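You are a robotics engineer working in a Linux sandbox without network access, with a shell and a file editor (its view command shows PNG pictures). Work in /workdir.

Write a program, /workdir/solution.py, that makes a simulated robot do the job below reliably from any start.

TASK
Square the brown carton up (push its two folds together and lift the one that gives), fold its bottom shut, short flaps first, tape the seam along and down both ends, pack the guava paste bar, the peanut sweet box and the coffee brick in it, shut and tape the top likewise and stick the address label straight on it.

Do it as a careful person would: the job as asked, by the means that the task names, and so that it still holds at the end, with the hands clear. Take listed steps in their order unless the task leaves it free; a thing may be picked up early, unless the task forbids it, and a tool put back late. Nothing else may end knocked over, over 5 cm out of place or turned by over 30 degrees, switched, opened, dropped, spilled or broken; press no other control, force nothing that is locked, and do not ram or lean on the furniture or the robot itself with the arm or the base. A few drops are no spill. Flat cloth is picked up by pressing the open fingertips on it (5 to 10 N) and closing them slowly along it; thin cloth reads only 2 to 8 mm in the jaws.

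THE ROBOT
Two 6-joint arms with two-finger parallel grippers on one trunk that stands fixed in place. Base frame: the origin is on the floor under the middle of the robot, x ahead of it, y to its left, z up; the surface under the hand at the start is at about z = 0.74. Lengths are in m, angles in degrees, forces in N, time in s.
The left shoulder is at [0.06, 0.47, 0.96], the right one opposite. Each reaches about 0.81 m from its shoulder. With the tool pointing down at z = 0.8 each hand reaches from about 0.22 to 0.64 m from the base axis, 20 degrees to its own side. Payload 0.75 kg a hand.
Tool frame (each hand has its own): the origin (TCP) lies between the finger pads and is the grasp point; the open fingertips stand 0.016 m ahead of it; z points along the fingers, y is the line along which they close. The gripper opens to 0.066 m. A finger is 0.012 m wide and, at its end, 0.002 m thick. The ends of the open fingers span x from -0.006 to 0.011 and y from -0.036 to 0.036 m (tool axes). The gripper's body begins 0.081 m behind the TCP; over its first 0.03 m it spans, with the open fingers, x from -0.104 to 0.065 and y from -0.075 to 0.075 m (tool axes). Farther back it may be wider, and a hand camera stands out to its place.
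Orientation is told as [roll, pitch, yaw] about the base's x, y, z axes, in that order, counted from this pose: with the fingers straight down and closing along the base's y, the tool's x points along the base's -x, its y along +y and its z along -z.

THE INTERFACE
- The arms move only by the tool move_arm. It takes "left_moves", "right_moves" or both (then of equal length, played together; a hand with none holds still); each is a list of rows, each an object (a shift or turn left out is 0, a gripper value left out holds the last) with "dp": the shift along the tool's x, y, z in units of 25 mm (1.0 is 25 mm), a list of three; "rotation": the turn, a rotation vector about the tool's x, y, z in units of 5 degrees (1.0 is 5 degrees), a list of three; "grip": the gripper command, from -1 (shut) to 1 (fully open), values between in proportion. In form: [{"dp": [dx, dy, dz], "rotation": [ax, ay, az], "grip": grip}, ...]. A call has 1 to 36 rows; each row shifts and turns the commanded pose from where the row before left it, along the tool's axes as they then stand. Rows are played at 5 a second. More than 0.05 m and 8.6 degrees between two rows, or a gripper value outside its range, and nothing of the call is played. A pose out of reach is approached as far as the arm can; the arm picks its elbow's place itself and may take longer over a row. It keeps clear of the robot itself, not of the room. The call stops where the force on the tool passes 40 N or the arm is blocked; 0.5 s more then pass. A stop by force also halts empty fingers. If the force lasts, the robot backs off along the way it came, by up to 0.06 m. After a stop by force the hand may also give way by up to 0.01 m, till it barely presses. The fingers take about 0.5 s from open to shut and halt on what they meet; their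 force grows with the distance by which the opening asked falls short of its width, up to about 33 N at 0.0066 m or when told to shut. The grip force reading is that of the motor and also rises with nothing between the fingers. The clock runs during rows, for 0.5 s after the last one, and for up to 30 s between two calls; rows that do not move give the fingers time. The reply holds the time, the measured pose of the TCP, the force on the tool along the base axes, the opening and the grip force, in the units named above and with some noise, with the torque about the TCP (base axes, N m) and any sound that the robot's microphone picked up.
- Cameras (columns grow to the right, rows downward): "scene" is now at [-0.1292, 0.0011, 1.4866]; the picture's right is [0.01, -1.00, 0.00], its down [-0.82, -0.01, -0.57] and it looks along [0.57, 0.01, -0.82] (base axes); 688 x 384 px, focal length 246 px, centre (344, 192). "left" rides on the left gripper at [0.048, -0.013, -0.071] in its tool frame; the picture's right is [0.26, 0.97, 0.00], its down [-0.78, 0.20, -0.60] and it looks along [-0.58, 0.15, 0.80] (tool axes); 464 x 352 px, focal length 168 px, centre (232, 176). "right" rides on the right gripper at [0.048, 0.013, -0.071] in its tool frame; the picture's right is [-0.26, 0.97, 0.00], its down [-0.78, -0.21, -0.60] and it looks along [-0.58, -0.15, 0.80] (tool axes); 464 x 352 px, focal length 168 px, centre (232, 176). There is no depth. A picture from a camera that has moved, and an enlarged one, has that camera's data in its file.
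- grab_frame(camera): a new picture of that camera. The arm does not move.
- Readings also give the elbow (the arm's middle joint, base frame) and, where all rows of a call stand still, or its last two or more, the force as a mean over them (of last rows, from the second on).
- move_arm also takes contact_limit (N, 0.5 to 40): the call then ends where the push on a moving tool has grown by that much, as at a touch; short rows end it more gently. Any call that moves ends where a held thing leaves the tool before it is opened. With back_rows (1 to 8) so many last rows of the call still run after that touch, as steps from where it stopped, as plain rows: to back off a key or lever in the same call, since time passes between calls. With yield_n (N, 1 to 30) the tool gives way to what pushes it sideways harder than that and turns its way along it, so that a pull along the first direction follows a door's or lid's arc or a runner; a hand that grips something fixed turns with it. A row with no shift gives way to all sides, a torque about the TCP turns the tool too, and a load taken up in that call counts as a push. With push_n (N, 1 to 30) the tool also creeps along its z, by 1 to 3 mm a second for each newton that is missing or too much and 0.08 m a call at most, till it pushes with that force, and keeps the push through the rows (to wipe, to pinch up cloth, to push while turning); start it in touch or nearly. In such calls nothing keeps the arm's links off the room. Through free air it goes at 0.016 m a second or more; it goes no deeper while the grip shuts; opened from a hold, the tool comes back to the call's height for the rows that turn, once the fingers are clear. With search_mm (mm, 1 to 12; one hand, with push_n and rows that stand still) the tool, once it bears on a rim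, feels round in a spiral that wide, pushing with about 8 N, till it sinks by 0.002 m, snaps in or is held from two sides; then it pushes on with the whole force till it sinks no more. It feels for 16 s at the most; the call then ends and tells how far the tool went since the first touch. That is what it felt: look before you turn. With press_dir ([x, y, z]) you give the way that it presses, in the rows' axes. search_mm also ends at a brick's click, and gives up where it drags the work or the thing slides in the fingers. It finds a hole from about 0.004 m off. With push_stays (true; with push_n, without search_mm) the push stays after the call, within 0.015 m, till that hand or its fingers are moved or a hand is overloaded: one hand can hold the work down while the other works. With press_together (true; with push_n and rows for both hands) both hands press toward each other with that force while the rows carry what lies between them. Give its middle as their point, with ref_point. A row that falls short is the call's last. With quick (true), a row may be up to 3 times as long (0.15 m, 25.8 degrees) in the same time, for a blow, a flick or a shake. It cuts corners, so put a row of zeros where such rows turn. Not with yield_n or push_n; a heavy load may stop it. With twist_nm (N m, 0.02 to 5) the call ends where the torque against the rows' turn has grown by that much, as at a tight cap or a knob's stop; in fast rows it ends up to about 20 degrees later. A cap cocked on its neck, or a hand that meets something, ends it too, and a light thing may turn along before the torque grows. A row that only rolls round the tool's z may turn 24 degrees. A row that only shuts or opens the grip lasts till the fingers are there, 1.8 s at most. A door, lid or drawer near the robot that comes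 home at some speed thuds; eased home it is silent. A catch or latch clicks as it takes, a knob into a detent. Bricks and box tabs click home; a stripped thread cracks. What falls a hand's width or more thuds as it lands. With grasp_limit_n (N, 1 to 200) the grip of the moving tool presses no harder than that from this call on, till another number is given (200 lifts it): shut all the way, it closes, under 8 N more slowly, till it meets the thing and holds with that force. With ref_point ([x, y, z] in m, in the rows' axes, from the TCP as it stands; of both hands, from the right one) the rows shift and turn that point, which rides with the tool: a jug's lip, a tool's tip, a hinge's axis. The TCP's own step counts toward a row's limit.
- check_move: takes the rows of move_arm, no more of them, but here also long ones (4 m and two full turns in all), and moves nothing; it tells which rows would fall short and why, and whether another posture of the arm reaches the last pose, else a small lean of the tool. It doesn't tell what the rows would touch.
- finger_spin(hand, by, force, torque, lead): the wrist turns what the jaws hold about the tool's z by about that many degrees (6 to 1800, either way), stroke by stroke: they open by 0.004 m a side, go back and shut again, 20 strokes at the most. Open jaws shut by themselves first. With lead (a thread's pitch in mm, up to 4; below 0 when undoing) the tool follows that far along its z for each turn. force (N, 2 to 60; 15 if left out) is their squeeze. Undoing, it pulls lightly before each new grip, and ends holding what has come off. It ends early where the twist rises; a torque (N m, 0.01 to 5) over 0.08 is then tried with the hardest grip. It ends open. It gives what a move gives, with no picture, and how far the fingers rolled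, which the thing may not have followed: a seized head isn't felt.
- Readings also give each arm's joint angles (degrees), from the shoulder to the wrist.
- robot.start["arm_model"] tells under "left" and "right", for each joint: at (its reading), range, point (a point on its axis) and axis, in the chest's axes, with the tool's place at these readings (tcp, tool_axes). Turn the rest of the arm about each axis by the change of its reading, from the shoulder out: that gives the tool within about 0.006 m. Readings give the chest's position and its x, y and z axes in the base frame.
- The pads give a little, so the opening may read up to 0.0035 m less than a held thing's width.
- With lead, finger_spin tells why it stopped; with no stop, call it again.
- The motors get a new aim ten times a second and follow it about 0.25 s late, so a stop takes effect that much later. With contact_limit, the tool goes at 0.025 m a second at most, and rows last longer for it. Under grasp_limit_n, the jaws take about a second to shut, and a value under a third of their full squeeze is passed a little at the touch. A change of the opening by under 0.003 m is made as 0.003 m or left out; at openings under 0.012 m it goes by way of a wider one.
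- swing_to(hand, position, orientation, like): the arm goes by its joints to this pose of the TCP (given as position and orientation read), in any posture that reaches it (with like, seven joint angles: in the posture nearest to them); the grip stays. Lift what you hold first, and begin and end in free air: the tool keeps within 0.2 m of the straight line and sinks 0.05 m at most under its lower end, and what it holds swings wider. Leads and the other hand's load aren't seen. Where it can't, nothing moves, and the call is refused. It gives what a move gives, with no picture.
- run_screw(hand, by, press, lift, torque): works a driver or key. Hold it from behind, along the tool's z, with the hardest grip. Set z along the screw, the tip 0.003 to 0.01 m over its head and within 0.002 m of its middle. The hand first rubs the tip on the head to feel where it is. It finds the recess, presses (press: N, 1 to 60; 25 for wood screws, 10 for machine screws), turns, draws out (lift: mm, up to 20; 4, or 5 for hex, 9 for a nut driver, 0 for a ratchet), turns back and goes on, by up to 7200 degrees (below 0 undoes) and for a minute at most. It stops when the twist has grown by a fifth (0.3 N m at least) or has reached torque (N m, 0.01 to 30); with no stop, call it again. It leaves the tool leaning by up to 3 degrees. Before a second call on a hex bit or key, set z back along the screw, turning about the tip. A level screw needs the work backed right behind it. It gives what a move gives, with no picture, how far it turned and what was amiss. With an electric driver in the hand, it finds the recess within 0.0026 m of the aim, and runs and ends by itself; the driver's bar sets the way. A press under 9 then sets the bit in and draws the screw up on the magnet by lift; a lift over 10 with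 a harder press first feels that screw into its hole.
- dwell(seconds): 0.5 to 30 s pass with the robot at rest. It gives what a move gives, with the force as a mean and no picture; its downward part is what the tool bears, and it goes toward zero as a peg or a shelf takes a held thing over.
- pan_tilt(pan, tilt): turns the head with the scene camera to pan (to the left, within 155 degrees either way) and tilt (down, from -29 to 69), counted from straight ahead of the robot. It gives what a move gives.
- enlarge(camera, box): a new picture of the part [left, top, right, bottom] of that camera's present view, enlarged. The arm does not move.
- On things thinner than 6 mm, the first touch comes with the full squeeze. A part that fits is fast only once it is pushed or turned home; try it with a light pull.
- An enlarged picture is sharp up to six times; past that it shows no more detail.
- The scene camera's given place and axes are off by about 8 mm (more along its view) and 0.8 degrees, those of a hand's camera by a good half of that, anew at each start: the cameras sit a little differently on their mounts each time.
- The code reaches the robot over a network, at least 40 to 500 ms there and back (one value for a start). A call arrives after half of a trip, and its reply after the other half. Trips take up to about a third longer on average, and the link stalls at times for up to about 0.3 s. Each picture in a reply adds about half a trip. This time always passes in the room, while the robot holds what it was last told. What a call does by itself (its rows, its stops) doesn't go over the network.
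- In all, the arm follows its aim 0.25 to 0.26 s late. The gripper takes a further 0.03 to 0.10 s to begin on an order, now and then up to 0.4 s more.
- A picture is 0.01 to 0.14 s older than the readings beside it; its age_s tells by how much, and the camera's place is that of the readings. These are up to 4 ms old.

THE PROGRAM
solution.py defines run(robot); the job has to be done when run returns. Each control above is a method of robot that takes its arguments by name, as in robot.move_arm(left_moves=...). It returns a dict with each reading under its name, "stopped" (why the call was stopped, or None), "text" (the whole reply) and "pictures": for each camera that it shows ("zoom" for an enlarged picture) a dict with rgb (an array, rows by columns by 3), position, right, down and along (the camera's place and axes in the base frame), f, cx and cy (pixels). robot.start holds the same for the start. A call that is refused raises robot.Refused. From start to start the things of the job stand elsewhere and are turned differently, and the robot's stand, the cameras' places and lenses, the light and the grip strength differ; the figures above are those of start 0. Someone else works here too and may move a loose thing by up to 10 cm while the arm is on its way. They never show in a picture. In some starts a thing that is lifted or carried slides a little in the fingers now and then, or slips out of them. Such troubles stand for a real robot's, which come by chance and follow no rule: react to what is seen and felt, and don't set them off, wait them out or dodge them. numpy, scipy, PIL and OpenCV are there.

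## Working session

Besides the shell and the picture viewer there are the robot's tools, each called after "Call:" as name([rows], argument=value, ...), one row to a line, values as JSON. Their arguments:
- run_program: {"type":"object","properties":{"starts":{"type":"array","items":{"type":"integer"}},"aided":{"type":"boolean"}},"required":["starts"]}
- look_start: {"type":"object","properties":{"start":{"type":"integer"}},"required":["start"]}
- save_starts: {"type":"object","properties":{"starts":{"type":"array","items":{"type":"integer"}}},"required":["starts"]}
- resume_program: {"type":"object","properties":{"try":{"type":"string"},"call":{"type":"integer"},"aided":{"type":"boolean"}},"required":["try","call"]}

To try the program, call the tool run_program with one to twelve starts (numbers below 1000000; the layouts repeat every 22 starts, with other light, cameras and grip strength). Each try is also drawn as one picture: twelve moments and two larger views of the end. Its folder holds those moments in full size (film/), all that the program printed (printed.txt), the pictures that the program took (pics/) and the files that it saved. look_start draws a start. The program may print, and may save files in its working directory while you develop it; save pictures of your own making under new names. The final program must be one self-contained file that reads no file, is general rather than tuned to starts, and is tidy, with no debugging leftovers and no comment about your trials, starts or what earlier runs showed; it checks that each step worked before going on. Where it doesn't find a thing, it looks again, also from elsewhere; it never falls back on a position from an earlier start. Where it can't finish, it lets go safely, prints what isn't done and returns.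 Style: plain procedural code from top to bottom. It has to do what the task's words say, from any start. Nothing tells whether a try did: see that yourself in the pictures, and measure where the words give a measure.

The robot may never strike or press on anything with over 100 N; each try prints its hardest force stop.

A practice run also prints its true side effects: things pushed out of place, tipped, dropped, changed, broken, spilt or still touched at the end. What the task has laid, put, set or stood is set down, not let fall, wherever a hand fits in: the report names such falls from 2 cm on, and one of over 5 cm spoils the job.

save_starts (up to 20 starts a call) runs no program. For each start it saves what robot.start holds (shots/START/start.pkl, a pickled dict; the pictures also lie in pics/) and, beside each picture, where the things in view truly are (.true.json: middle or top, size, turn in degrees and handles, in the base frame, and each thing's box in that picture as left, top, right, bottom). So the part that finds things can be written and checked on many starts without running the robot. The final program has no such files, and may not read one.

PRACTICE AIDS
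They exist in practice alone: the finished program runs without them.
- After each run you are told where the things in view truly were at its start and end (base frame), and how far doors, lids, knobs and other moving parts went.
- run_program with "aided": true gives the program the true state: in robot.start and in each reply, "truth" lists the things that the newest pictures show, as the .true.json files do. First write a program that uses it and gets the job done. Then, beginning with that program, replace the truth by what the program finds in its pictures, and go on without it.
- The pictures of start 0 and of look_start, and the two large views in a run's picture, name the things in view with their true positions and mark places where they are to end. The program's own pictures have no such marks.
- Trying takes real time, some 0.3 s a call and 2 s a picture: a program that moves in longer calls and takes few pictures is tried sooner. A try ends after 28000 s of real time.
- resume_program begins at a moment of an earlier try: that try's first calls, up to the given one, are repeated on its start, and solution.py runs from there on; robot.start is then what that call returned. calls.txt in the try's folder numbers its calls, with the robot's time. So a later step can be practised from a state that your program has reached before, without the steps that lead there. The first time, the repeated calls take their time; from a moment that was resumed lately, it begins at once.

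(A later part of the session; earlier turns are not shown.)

```bash
cd /workdir/dev; wc -l *.py; cat mk.sh res.sh
```

```text
     2 all.py
    84 cal.py
    56 cam.py
   401 core.py
   122 dbg.py
   105 dry.py
    11 e41.py
     7 e42.py
    16 e43.py
    22 e44.py
    11 e45.py
    23 e46.py
    39 e50.py
     6 e51.py
     7 e_res.py
     9 e_t.py
   108 flap.py
    33 job.py
    18 k16.py
    26 k18.py
    14 k19.py
    19 k20.py
    20 k21.py
    39 k22.py
    31 k23.py
    20 k24.py
     6 k25.py
     9 k26.py
    14 k27.py
    17 k30.py
    20 k31.py
    17 k32.py
    14 k33.py
    12 k34.py
    16 k35.py
    11 k36.py
    10 k37.py
    21 k38.py
    11 k40.py
     7 k41.py
     7 k42.py
    11 k43.py
    16 k50.py
    26 k51.py
     6 k52.py
     3 k53.py
    17 k54.py
    13 k60.py
    11 k61.py
     6 k62.py
     4 k63.py
    18 k64.py
    18 k65.py
    20 k70.py
    16 k71.py
    21 k72.py
    13 k73.py
     3 k74.py
    97 label.py
    11 lay.py
    13 look.py
    12 marg.py
    13 mont.py
    23 off.py
     7 ov.py
   129 pack.py
    22 rect.py
    86 see.py
   162 sq.py
     5 sub.py
   222 tape.py
   110 things.py
    12 tp.py
   119 turn.py
    59 x1.py
    26 x2.py
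     8 x3.py
  2799 total
#!/bin/bash
# mk.sh eN.py : all parts + dev hooks + experiment -> ../solution.py
cd /workdir/dev; cat core.py cam.py see.py cal.py things.py sq.py turn.py flap.py tape.py pack.py label.py job.py dbg.py "$@" > ../solution.py; python3 -m py_compile ../solution.py
#!/bin/bash
# res.sh 'python body' run:start:step ... : build a solution that resumes at the beginning of those steps
cd /workdir/dev; body="$1"; shift
python3 - "$body" "$@" > e_res.py <<'P'
import sys,re
print('RES=[')
for a in sys.argv[2:]:
    run,start,step=a.split(':'); log=open(f'../runs/{run}_start{start}/log.txt').read()
    cal=re.findall(r'CAL (.*)',log)[-1]; m=re.findall(r'STEP %s #(\d+) (\d+)s[^\[\n]*(\[.*\])?'%step,log)[0]
    print('(%s,%s,%r,%s),'%(m[1],step,cal,m[2])); print(f'{run}_start{start} call {m[0]} ({m[1]} s)',file=sys.stderr)
print(''']
def main(robot):
    t,step,cal,c=min(RES,key=lambda r:abs(r[0]-S['r']['clock'])); recall(cal); print('sightings CAL',cal); S['calls']=int(CALL) if 'CALL' in globals() else 0
    S.update(zip(('carton','rim','short','near','far','gun place'),[np.array(v) if isinstance(v,list) else v for v in c]))''')
print('    '+sys.argv[1].replace('\n','\n    '))
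P
./mk.sh $EXTRA e_res.py
```

```bash
cd /workdir/dev; cat core.py; cat flap.py
```

```text
import re
from contextlib import suppress
import numpy as np
import cv2
from scipy.optimize import least_squares, minimize
from scipy.spatial.transform import Rotation as Rot

X, Y, Z = np.eye(3)
DOWN = np.diag([-1.0, 1.0, -1.0])
HANDS = ('left', 'right')
SIDE = {'left': 1, 'right': -1}
SHOULDER = {'left': np.array([0.06, 0.47, 0.96]), 'right': np.array([0.06, -0.47, 0.96])}
TABLE = 0.74
TIP = 0.0155
STIFFNESS = np.array([78.0, 750.0, 700.0, 33.0, 110.0, 8.0])
SENSE = {'left': np.array([-1, 1, 1, -1, 1, -1]), 'right': np.ones(6)}
PARK = (-10, -15, 100, 0, 80, 0)
S = {}


class Trouble(Exception):
    """A step could not be done."""


# ---------------------------------------------------------------- geometry

def V(*a):
    return np.array(a, float)


def unit(v):
    return np.asarray(v, float) / np.linalg.norm(v)


def rot(axis, deg):
    return cv2.Rodrigues(unit(axis) * np.radians(deg))[0]


def turned(v):
    return cv2.Rodrigues(np.radians(v))[0]


def rotvec(R):
    return Rot.from_matrix(R).as_rotvec(degrees=True)


def wrap(a, period=360.0):
    return (a + period / 2) % period - period / 2


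def heading(v):
    return np.degrees(np.arctan2(v[1], v[0]))


def along(deg):
    return V(np.cos(np.radians(deg)), np.sin(np.radians(deg)), 0)


def frame(z, y):
    """Tool axes with the fingers along z, closing as nearly as may be along y."""
    z = unit(z)
    y = unit(y - z * (z @ y))
    return np.stack([np.cross(y, z), y, z], 1)


def aim(azimuth, tilt, roll=0.0):
    """Tool axes with the fingers tilted from straight down toward the azimuth."""
    return rot(Z, azimuth) @ rot(Y, -tilt) @ DOWN @ rot(Z, roll)


def tip(p, R):
    """The pose that puts the middle of the fingertips at p."""
    return p - TIP * R[:, 2], R


def poke(p, azimuth, tilt):
    return tip(p, aim(azimuth, tilt))


def between(a, b, t):
    return a[0] + (b[0] - a[0]) * t, a[1] @ turned(rotvec(a[1].T @ b[1]) * t)


def forward(h, q):
    """Pose of the TCP at the joint angles q."""
    R, p = rot(Z, q[0]) @ rot(Y, q[1]), SHOULDER[h]
    p = p + R @ V(0.06, 0, 0.3)
    R = R @ rot(Y, q[2])
    p = p + 0.3 * R[:, 2]
    R = R @ rot(Z, q[3]) @ rot(Y, q[4]) @ rot(Z, q[5])
    return p + 0.2 * R[:, 2], R


def joints(h, pose, near=np.zeros(6)):
    """Joint angles for a pose, with the wrist in the posture nearest to `near`."""
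    p, R = pose
    w = p - 0.2 * R[:, 2] - SHOULDER[h]
    d = np.clip(np.linalg.norm(w), 0.05, 0.6055)
    lift = np.degrees(np.arctan2(np.hypot(w[0], w[1]), w[2]))
    upper = lift - np.degrees(np.arccos((0.0036 + d * d) / (0.61188 * d)))
    lower = lift + np.degrees(np.arccos((d * d - 0.0036) / (0.6 * d)))
    M = (rot(Z, heading(w)) @ rot(Y, lower)).T @ R
    bend, a = np.degrees(np.arccos(np.clip(M[2, 2], -1, 1))), heading(M[:, 2])
    if abs(wrap(a - near[3])) > 90:
        a, bend = a + 180, -bend
    a = near[3] + wrap(a - near[3])
    roll = heading(((rot(Z, a) @ rot(Y, bend)).T @ M)[:, 0])
    return V(heading(w), upper - 11.31, lower - upper + 11.31, a, bend, near[5] + wrap(roll - near[5]))


def margin(h, pose, near=np.zeros(6)):
    """Degrees that the tightest joint has to spare at a pose."""
    q = joints(h, pose, near)
    return min(103 + SIDE[h] * q[0], 68 - q[1], q[2] - 24, 165 - q[2], 172 - abs(q[3]), 123 - q[4], q[4] + 100, 172 - abs(q[5]))


# ---------------------------------------------------------------- arms

def take(reply):
    if 'left_position' in reply:
        S['r'] = reply
    note(reply)
    return reply


def wait(seconds):
    take(S['robot'].dwell(seconds=seconds))


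def told(h):
    """The hand's pose as the motors tell it."""
    r = S['r']
    return V(*r[h + '_position']), Rot.from_euler('xyz', r[h + '_orientation'], degrees=True).as_matrix() @ DOWN


def read_joints(h):
    return joints(h, told(h), np.delete(S['r'][h + '_joint angles'], 2) * SENSE[h]) + S['offset'][h]


def now(h):
    return forward(h, read_joints(h))


def force(h):
    return V(*S['r'][h + '_force'])


def width(h):
    return S['r'][h + '_gripper_width']


def holds(h, least=0.001, most=0.064):
    return least < width(h) < most and S['r'][h + '_grip_force'] > 5


def torques(h, q, push, point=TIP * Z):
    """Joint torques with which a point that rides with the tool pushes with the given force."""
    R, p, axes, points = np.eye(3), SHOULDER[h], [], []
    for axis, angle, link in zip((Z, Y, Y, Z, Y, Z), q, (0 * Z, V(0.06, 0, 0.3), 0.3 * Z, 0 * Z, 0.2 * Z, point)):
        axes.append(R @ axis)
        points.append(p)
        R = R @ rot(axis, angle)
        p = p + R @ link
    return np.cross(axes, p - np.array(points)) @ push


def give(h, d):
    """How far the fingertips yield along d for each newton."""
    return np.sum(torques(h, S['q'][h], d) ** 2 / STIFFNESS)


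def lead(h, q):
    """What the command has to lie beyond the joint angles q, for sag, friction and the push asked."""
    upper, hand = 0.306 * np.sin(np.radians(q[1] + 11.3)), 0.7 * torques(h, q, -Z)
    hand[1] = 0.15 * forward(h, q)[1][:, 2] @ along(q[0])
    drag = V(0.15, 0.52 + 1.6 * max(upper, 0), 0.52, 0.22, 0.27, 0.25)
    sag = V(0, -0.45 - 3.3 * upper - 1.9 * hand[1], -0.4, -1.6 * hand[3], -0.15 * np.cos(np.radians(q[3])) - 1.6 * hand[4], 0)
    effort = torques(h, q, S['push'][h], S['point'][h]) + torques(h, q, *S['load'][h])
    return drag * S['slip'][h] + sag + S['bias'][h] + np.degrees(effort / STIFFNESS) - S['offset'][h]


def bear(h, weight=0.0, middle=0 * Z, point=TIP * Z):
    """Note what the hand carries, and with which point of that it will push; both in the tool's axes."""
    S['load'][h], S['point'][h] = (weight * Z, middle), point


def adopt(h):
    """Take the place where the hand is for the place where it should be."""
    S['goal'][h], S['q'][h] = now(h), read_joints(h)


def settle(h, push):
    """Start afresh from the readings, knowing only with what force the hand pushes."""
    adopt(h)
    S['push'][h] = push
    S['cmd'][h] = forward(h, S['q'][h] + lead(h, S['q'][h]))[0], S['cmd'][h][1]


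def begin(robot):
    S.update(robot=robot, goal={}, q={}, cmd={}, slip={}, bias={}, push={}, point={}, load={}, whole={}, taken={}, drifted=set(HANDS))
    S.update(offset={h: np.zeros(6) for h in HANDS}, mount={c: np.zeros(6) for c in HANDS + ('scene',)})
    take(robot.start)
    for h in HANDS:
        S['slip'][h], S['bias'][h], S['push'][h] = np.zeros(6), np.zeros(6), np.zeros(3)
        bear(h)
        adopt(h)
        S['cmd'][h] = forward(h, S['q'][h] + lead(h, S['q'][h]))


def commands(paths, push):
    """For each row, the pose to send to each hand, so that it passes its path with the push asked."""
    count = len(next(iter(paths.values())))
    steps = {h: (f - S['push'][h]) / count for h, f in push.items()}
    sent = [{h: S['cmd'][h] for h in paths}]
    for k in range(count):
        row, last = {}, sent[-1]
        for h, path in paths.items():
            q = joints(h, path[k], S['q'][h])
            check_reach(h, path[k], q)
            S['push'][h] = S['push'][h] + steps.get(h, 0)
            S['slip'][h] = np.clip(S['slip'][h] + (q - S['q'][h]) / 0.2, -1, 1)
            S['q'][h], S['goal'][h], row[h] = q, path[k], forward(h, q + lead(h, q))
        n = 1 + int(max(max(np.linalg.norm(row[h][0] - last[h][0]) / 0.048,
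                            np.linalg.norm(rotvec(last[h][1].T @ row[h][1])) / 8.4) for h in paths))
        sent += [{h: between(last[h], row[h], (i + 1) / n) for h in paths} for i in range(n)]
    return sent


def play(paths, grips, push=None, **options):
    """Play poses at five a second, easing over to the push asked."""
    everything = commands(paths, push or {})
    for first in range(0, len(everything) - 1, 36):
        sent, rows = everything[first:first + 37], {}
        for h in paths:
            rows[h + '_moves'] = [{'dp': (a[h][1].T @ (b[h][0] - a[h][0]) / 0.025).tolist(),
                                   'rotation': (rotvec(a[h][1].T @ b[h][1]) / 5).tolist(),
                                   **({'grip': float(grips[h])} if h in grips else {})} for a, b in zip(sent, sent[1:])]
        reply = take(S['robot'].move_arm(**rows, **options))
        S['cmd'].update(sent[-1])
        if first + 37 >= len(everything):
            S['q'].update({h: joints(h, S['goal'][h], read_joints(h)) for h in paths if abs(read_joints(h) - S['q'][h])[3] > 90})
        why = reply['stopped'] or next((key for key in reply if 'out of reach' in key), None)
        if why or 'push_n' in options:
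            S['drifted'] |= set(paths)
        if why:
            said(why)
            row = re.search(r'row (\d+)', why)
            for h in paths:
                adopt(h)
                S['push'][h] = np.zeros(3)
                if not reply['stopped']:
                    S['cmd'][h] = forward(h, S['q'][h] + lead(h, S['q'][h]))
                elif row and "row's line" in why:
                    k = min(int(row.group(1)), len(sent) - 1)
                    (a, _), (b, R) = sent[k - 1][h], sent[k][h]
                    S['cmd'][h] = a + (b - a) * ((told(h)[0] - a) @ (b - a)) / ((b - a) @ (b - a) + 1e-9), R
                else:
                    S['cmd'][h] = told(h)
            raise Trouble('a move was cut short (%s)' % why.split(';')[0])


def move(left=None, right=None, speed=0.18, turn=35, grips=None, hold=0, **options):
    """Move one or both hands in straight lines through a pose or a list of poses."""
    ways = {h: w if isinstance(w, list) else [w] for h, w in zip(HANDS, (left, right)) if w is not None}
    paths, last = {h: [] for h in ways}, dict(S['goal'])
    for k in range(max(len(w) for w in ways.values())):
        goal = {h: w[min(k, len(w) - 1)] for h, w in ways.items()}
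        n = max(max(np.linalg.norm(goal[h][0] - last[h][0]) / speed,
                    np.linalg.norm(rotvec(last[h][1].T @ goal[h][1])) / turn) for h in ways)
        n = max(1, int(np.ceil(5 * n - 1e-6)))
        for h in ways:
            paths[h] += [between(last[h], goal[h], (i + 1) / n) for i in range(n)]
        last.update(goal)
    play({h: paths[h] + [last[h]] * hold for h in ways}, grips or {}, **options)


def glide(goal, **options):
    """Move the arms evenly to these joint angles."""
    rows = 1 + int(max(np.abs((q - S['q'][h]) / (6, 6, 7, 9, 9, 12)).max() for h, q in goal.items()))
    play({h: [forward(h, S['q'][h] + (q - S['q'][h]) * (k + 1) / rows) for k in range(rows)] for h, q in goal.items()}, {}, **options)


def swing(h, pose, near=np.zeros(6)):
    """Go to a pose by the joints, into the wrist posture nearest to `near`."""
    def reaches(q):
        slip = np.clip((q - S['q'][h]) / 0.2, -1, 1)
        S['slip'][h], S['bias'][h], S['push'][h] = slip, np.zeros(6), np.zeros(3)
        p, R = forward(h, q + lead(h, q))
        with suppress(S['robot'].Refused):
            reply = take(S['robot'].swing_to(hand=h, position=p.tolist(), like=np.insert(q * SENSE[h], 2, 0).tolist(),
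                                             orientation=Rot.from_matrix(R @ DOWN).as_euler('xyz', degrees=True).tolist()))
            S['goal'][h], S['q'][h], S['cmd'][h] = forward(h, q), q, (p, R)
            S['drifted'].discard(h)
            require(not reply['stopped'], 'the %s arm met something' % h)
            return True
        said('swing refused %s %s' % (S['q'][h].round(), q.round()))
    goal = joints(h, pose, near)
    if not reaches(goal):
        for q in ((goal + S['q'][h]) / 2 + V(0, -8, -5, 0, 0, 0), goal):
            if not reaches(q):
                glide({h: q})


def park(*hands):
    """Take the hands up and aside, out of the scene camera's way."""
    for h in hands:
        swing(h, forward(h, PARK * SENSE[h]))


def back(pose, d):
    return pose[0] - d * pose[1][:, 2], pose[1]


def withdraw():
    """Draw the hands back and up from wherever they are, as far as the arms allow, and park them."""
    for h in HANDS:
        if not holds(h):
            bear(h)
        if np.abs(S['q'][h] - PARK * SENSE[h]).max() > 3:
            for way in (-0.06 * S['goal'][h][1][:, 2], 0.08 * Z + 0.04 * unit(SHOULDER[h] - S['goal'][h][0])):
                if S['goal'][h][0][2] < 1.04:
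                    with suppress(Trouble):
                        shift(h, way, push=0 * Z)
            park(h)


def put_back(h, hanging=0):
    """Set what the hand holds down where it was taken; in an arc if its far end (1) or near end (-1) hangs down."""
    def arc(a):
        return p + 0.1 * np.sin(a) * Z - 0.08 * hanging * (1 - np.cos(a)) * R[:, 0] * (1, 1, 0), R
    (p, R), posture = S['taken'].pop(h)
    withdraw()
    swing(h, (arc(1.3)[0] + 0.07 * Z, R), posture)
    go(h, arc(1.3), speed=0.05)
    learn(h)
    go(h, [arc(a) for a in (1, 0.7, 0.35, 0)], speed=0.04, hold=1); sh('put',h)
    bear(h)
    grip(h, min(width(h) / 0.033 - 0.3, 1))
    go(h, back((p, R), 0.07), speed=0.06)
    withdraw()


def attempt(step, *args):
    """Do a step, beginning it again if it goes wrong."""
    for _ in range(5):
        try:
            return step(*args)
        except Trouble as trouble:
            failed(step, trouble)
            withdraw()
    return step(*args)


def go(h, way, grip=None, push=None, **options):
    move(**{h: way}, grips=None if grip is None else {h: grip}, push=None if push is None else {h: push}, **options)


def shift(h, d, **options):
    go(h, (S['goal'][h][0] + d, S['goal'][h][1]), **options)


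def grip(h, value, **options):
    play({h: [S['goal'][h]]}, {h: value}, **options)


def press(h, newtons):
    """Lean on what is under the fingertips, and go on leaning."""
    go(h, S['goal'][h], push_n=newtons, press_dir=list(S['goal'][h][1].T @ -Z), push_stays=True, hold=8)
    settle(h, -newtons * Z)


def learn(*hands):
    """In free air: learn by how much the joints miss their aim, and allow for it from now on."""
    for h in hands:
        p, R = now(h)
        if h in S['drifted']:
            S['drifted'].discard(h)
            S['cmd'][h], p = (S['cmd'][h][0] - lag(h), S['cmd'][h][1]), S['goal'][h][0]
        miss = S['q'][h] - joints(h, (p, R), S['q'][h])
        if abs(S['q'][h][4]) < 15:
            miss[5], miss[3] = miss[5] + miss[3], 0
        S['bias'][h] = np.clip(S['bias'][h] + miss, -5, 5)


def arrive(*hands, within=0.003):
    """In free air: make good what the hands still miss of their aim."""
    for _ in range(3):
        if max(np.linalg.norm(lag(h)) for h in hands) < within:
            return
        learn(*hands)
        move(**{h: S['goal'][h] for h in hands}, hold=1)


def require(condition, complaint):
    if not condition:
        raise Trouble(complaint)


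def lag(h):
    """From where the hand is to where it should be."""
    return S['goal'][h][0] - now(h)[0]


# ---------------------------------------------------------------- flaps

def fold_short():
    """Fold both short flaps in at once, so far that they stay down."""
    def hands(angle, lift=0.0):
        a = np.radians(angle)
        e, z = 0.122 - 0.048 * np.sin(a) + 0.005 * np.cos(a), rim - 0.003 + 0.048 * np.cos(a) + 0.005 * np.sin(a) + lift
        return {h: poke(m + aside[h] * X + SIDE[h] * e * t + z * Z, yaw - SIDE[h] * 90, np.interp(angle, (0, 90, 135), (55, 38, 26))) for h in HANDS}
    def way(*angles):
        return {h: [hands(a)[h] for a in angles] for h in HANDS}
    (m, yaw), rim = carry(SQUARE_ON), S['rim']
    t, aside = along(yaw + 90), both(-0.004)
    for h, pose in hands(-40, 0.03).items():
        swing(h, back(pose, 0.08))
    move(**hands(-40, 0.03), grips=both(-1), grasp_limit_n=200)
    carton_stays()
    move(**hands(-18), speed=0.05)
    learn(*HANDS)
    move(**way(0, 15, 30, 45, 60), speed=0.06, push={h: -3 * SIDE[h] * t - 2 * Z for h in HANDS})
    for f in (5, 7, 9):
        move(**way(75, 90, 105), speed=0.06, push=both(-5 * Z))
        move(**way(120), speed=0.05, push={h: 2 * SIDE[h] * t - 5 * Z for h in HANDS})
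        move(**way(138), speed=0.05, push={h: f * (0.7 * SIDE[h] * t - Z) for h in HANDS}, hold=4); sh('short',*HANDS,a=True)
        caught = [h for h in HANDS if lag(h)[2] < -0.013]
        if not caught or f == 9:
            break
        for h in caught:
            aside[h] += np.clip(lag(h)[0], -0.006, 0.006)
        move(**way(120, 100, 75), speed=0.08, push=both(-2 * Z))
    wait(6)
    folded = all(abs(lag(h)[2]) < 0.016 for h in HANDS)
    move(**way(120, 100, 80), speed=0.08, push=both(0 * Z))
    move(**drawn_back(S['goal'], 0.07)); sh('shorts',a=True)
    withdraw()
    S['short'] = 80
    require(folded, 'the short flaps do not go down')


def start_long(first):
    """Pinch the near long flap at both ends, and bend it on from its first lean over the short flaps, which the inner fingers hold down."""
    def hands(lean, inset=0.083, up=0.0):
        turn = rot(along(yaw + 90), lean)
        return {h: tip(m - 0.0867 * along(yaw) + SIDE[h] * inset * along(yaw + 90) + S['rim'] * Z + up * turn @ Z,
                       turn @ aim(yaw - SIDE[h] * 90, 45)) for h in HANDS}
    m, yaw = carry(SQUARE_ON)
    for h, pose in hands(first, 0.21, 0.12).items():
        swing(h, pose, V(0, 0, 0, -60 * SIDE[h], 0, 0))
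    move(**hands(first, 0.15, 0.06), grips=both(0.6))
    carton_stays()
    move(**hands(first, 0.092, 0.025), speed=0.06)
    learn(*HANDS)
    move(**hands(first, 0.085, 0.016), grips=both(-0.65), speed=0.03, hold=2)
    move(**hands(first, 0.083, -0.001), speed=0.03, push=both(-4 * Z))
    move(**hands(first, 0.083, -0.001), grips=both(-1), hold=3); sh('pinch',*HANDS,a=True)
    pinched, last = all(0.0012 < width(h) < 0.01 for h in HANDS), first
    if pinched:
        move(**hands(40), turn=20)
        move(**hands(58), turn=20, push=both(0 * Z)); sh('leant',*HANDS,a=True)
        wait(5)
        last = S['near'] = 26
        move(**hands(last, 0.083, 0.003), turn=25)
    move(**S['goal'], grips=both(-0.6), hold=3, push=both(0 * Z)); sh('eased',*HANDS,a=True)
    move(**hands(last, 0.088, 0.018), speed=0.025); sh('up',*HANDS,a=True)
    move(**hands(last, 0.11, 0.035), grips=both(0), speed=0.03); sh('out',*HANDS,a=True)
    move(**hands(last, 0.19, 0.075), speed=0.1); sh('started',a=True)
    withdraw()
    require(pinched, 'the long flap is not between the fingers')


def fold_long():
    """Fold both long flaps in at once, pushing as hard as it takes. Over the goods the short flaps stay high, so the near one leads."""
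    def turn(h, angle):
        return rot(along(yaw + 90), -SIDE[h] * np.interp(angle, (0, 60, 90), (S['far' if h == 'left' else 'near'] * 0.8, 60, 90)))
    def inward(h, angle):
        return turn(h, angle) @ (-SIDE[h] * along(yaw))
    def hands(angle, out=0.0):
        return {h: poke(m + SIDE[h] * 0.087 * along(yaw) + S['rim'] * Z + np.interp(angle, (45, 90), (0.073, 0.062)) * turn(h, angle) @ Z
                        - (0.005 + out) * inward(h, angle), azimuth, 55) for h, azimuth in zip(HANDS, (-100, 88))}
    def folds(angle):
        nonlocal f
        for _ in range(4):
            move(**hands(angle), speed=0.03, hold=1, push={h: f * inward(h, angle) for h in HANDS}); sh('fold%d f%.0f'%(angle,f),*HANDS,a=True)
            short = sum(lag(h) @ inward(h, angle) for h in HANDS)
            f = np.clip(f + np.clip(short / sum(give(h, inward(h, angle)) for h in HANDS), -3, 4), 3, 20)
            if short < 0.012:
                return True
    jammed = S.pop('jammed', False)
    if jammed or S['rim'] == UPRIGHT and S['near'] < 20:
        start_long(14 if jammed else 0)
    (m, yaw), f = carry(TAPING), 4
    for h, pose in drawn_back(hands(0, 0.05), 0.08).items():
        swing(h, pose)
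    move(**hands(0, 0.04), grips=both(-1))
    carton_stays()
    move(**hands(0, 0.013), speed=0.05)
    learn(*HANDS)
    S['jammed'] = True
    require(all(folds(angle) for angle in (12, 22, 30, 38)), 'the long flaps jam on the short ones')
    S['jammed'] = False
    require(all(folds(angle) for angle in (48, 60, 75)), 'the long flaps are stuck')
    move(**hands(90), speed=0.03, push=both(-max(f, 10) * Z), hold=30); sh('fold90',*HANDS,a=True)
    folded = all(-0.018 < lag(h)[2] < 0.007 for h in HANDS)
    move(**{h: [hands(a, 0.003)[h] for a in (75, 60, 45, 30)] for h in HANDS}, speed=0.06, push=both(0 * Z))
    withdraw(); sh('longs',a=True)
    require(folded, 'a long flap got away from its finger')
    S.update(near=52, far=52)
```

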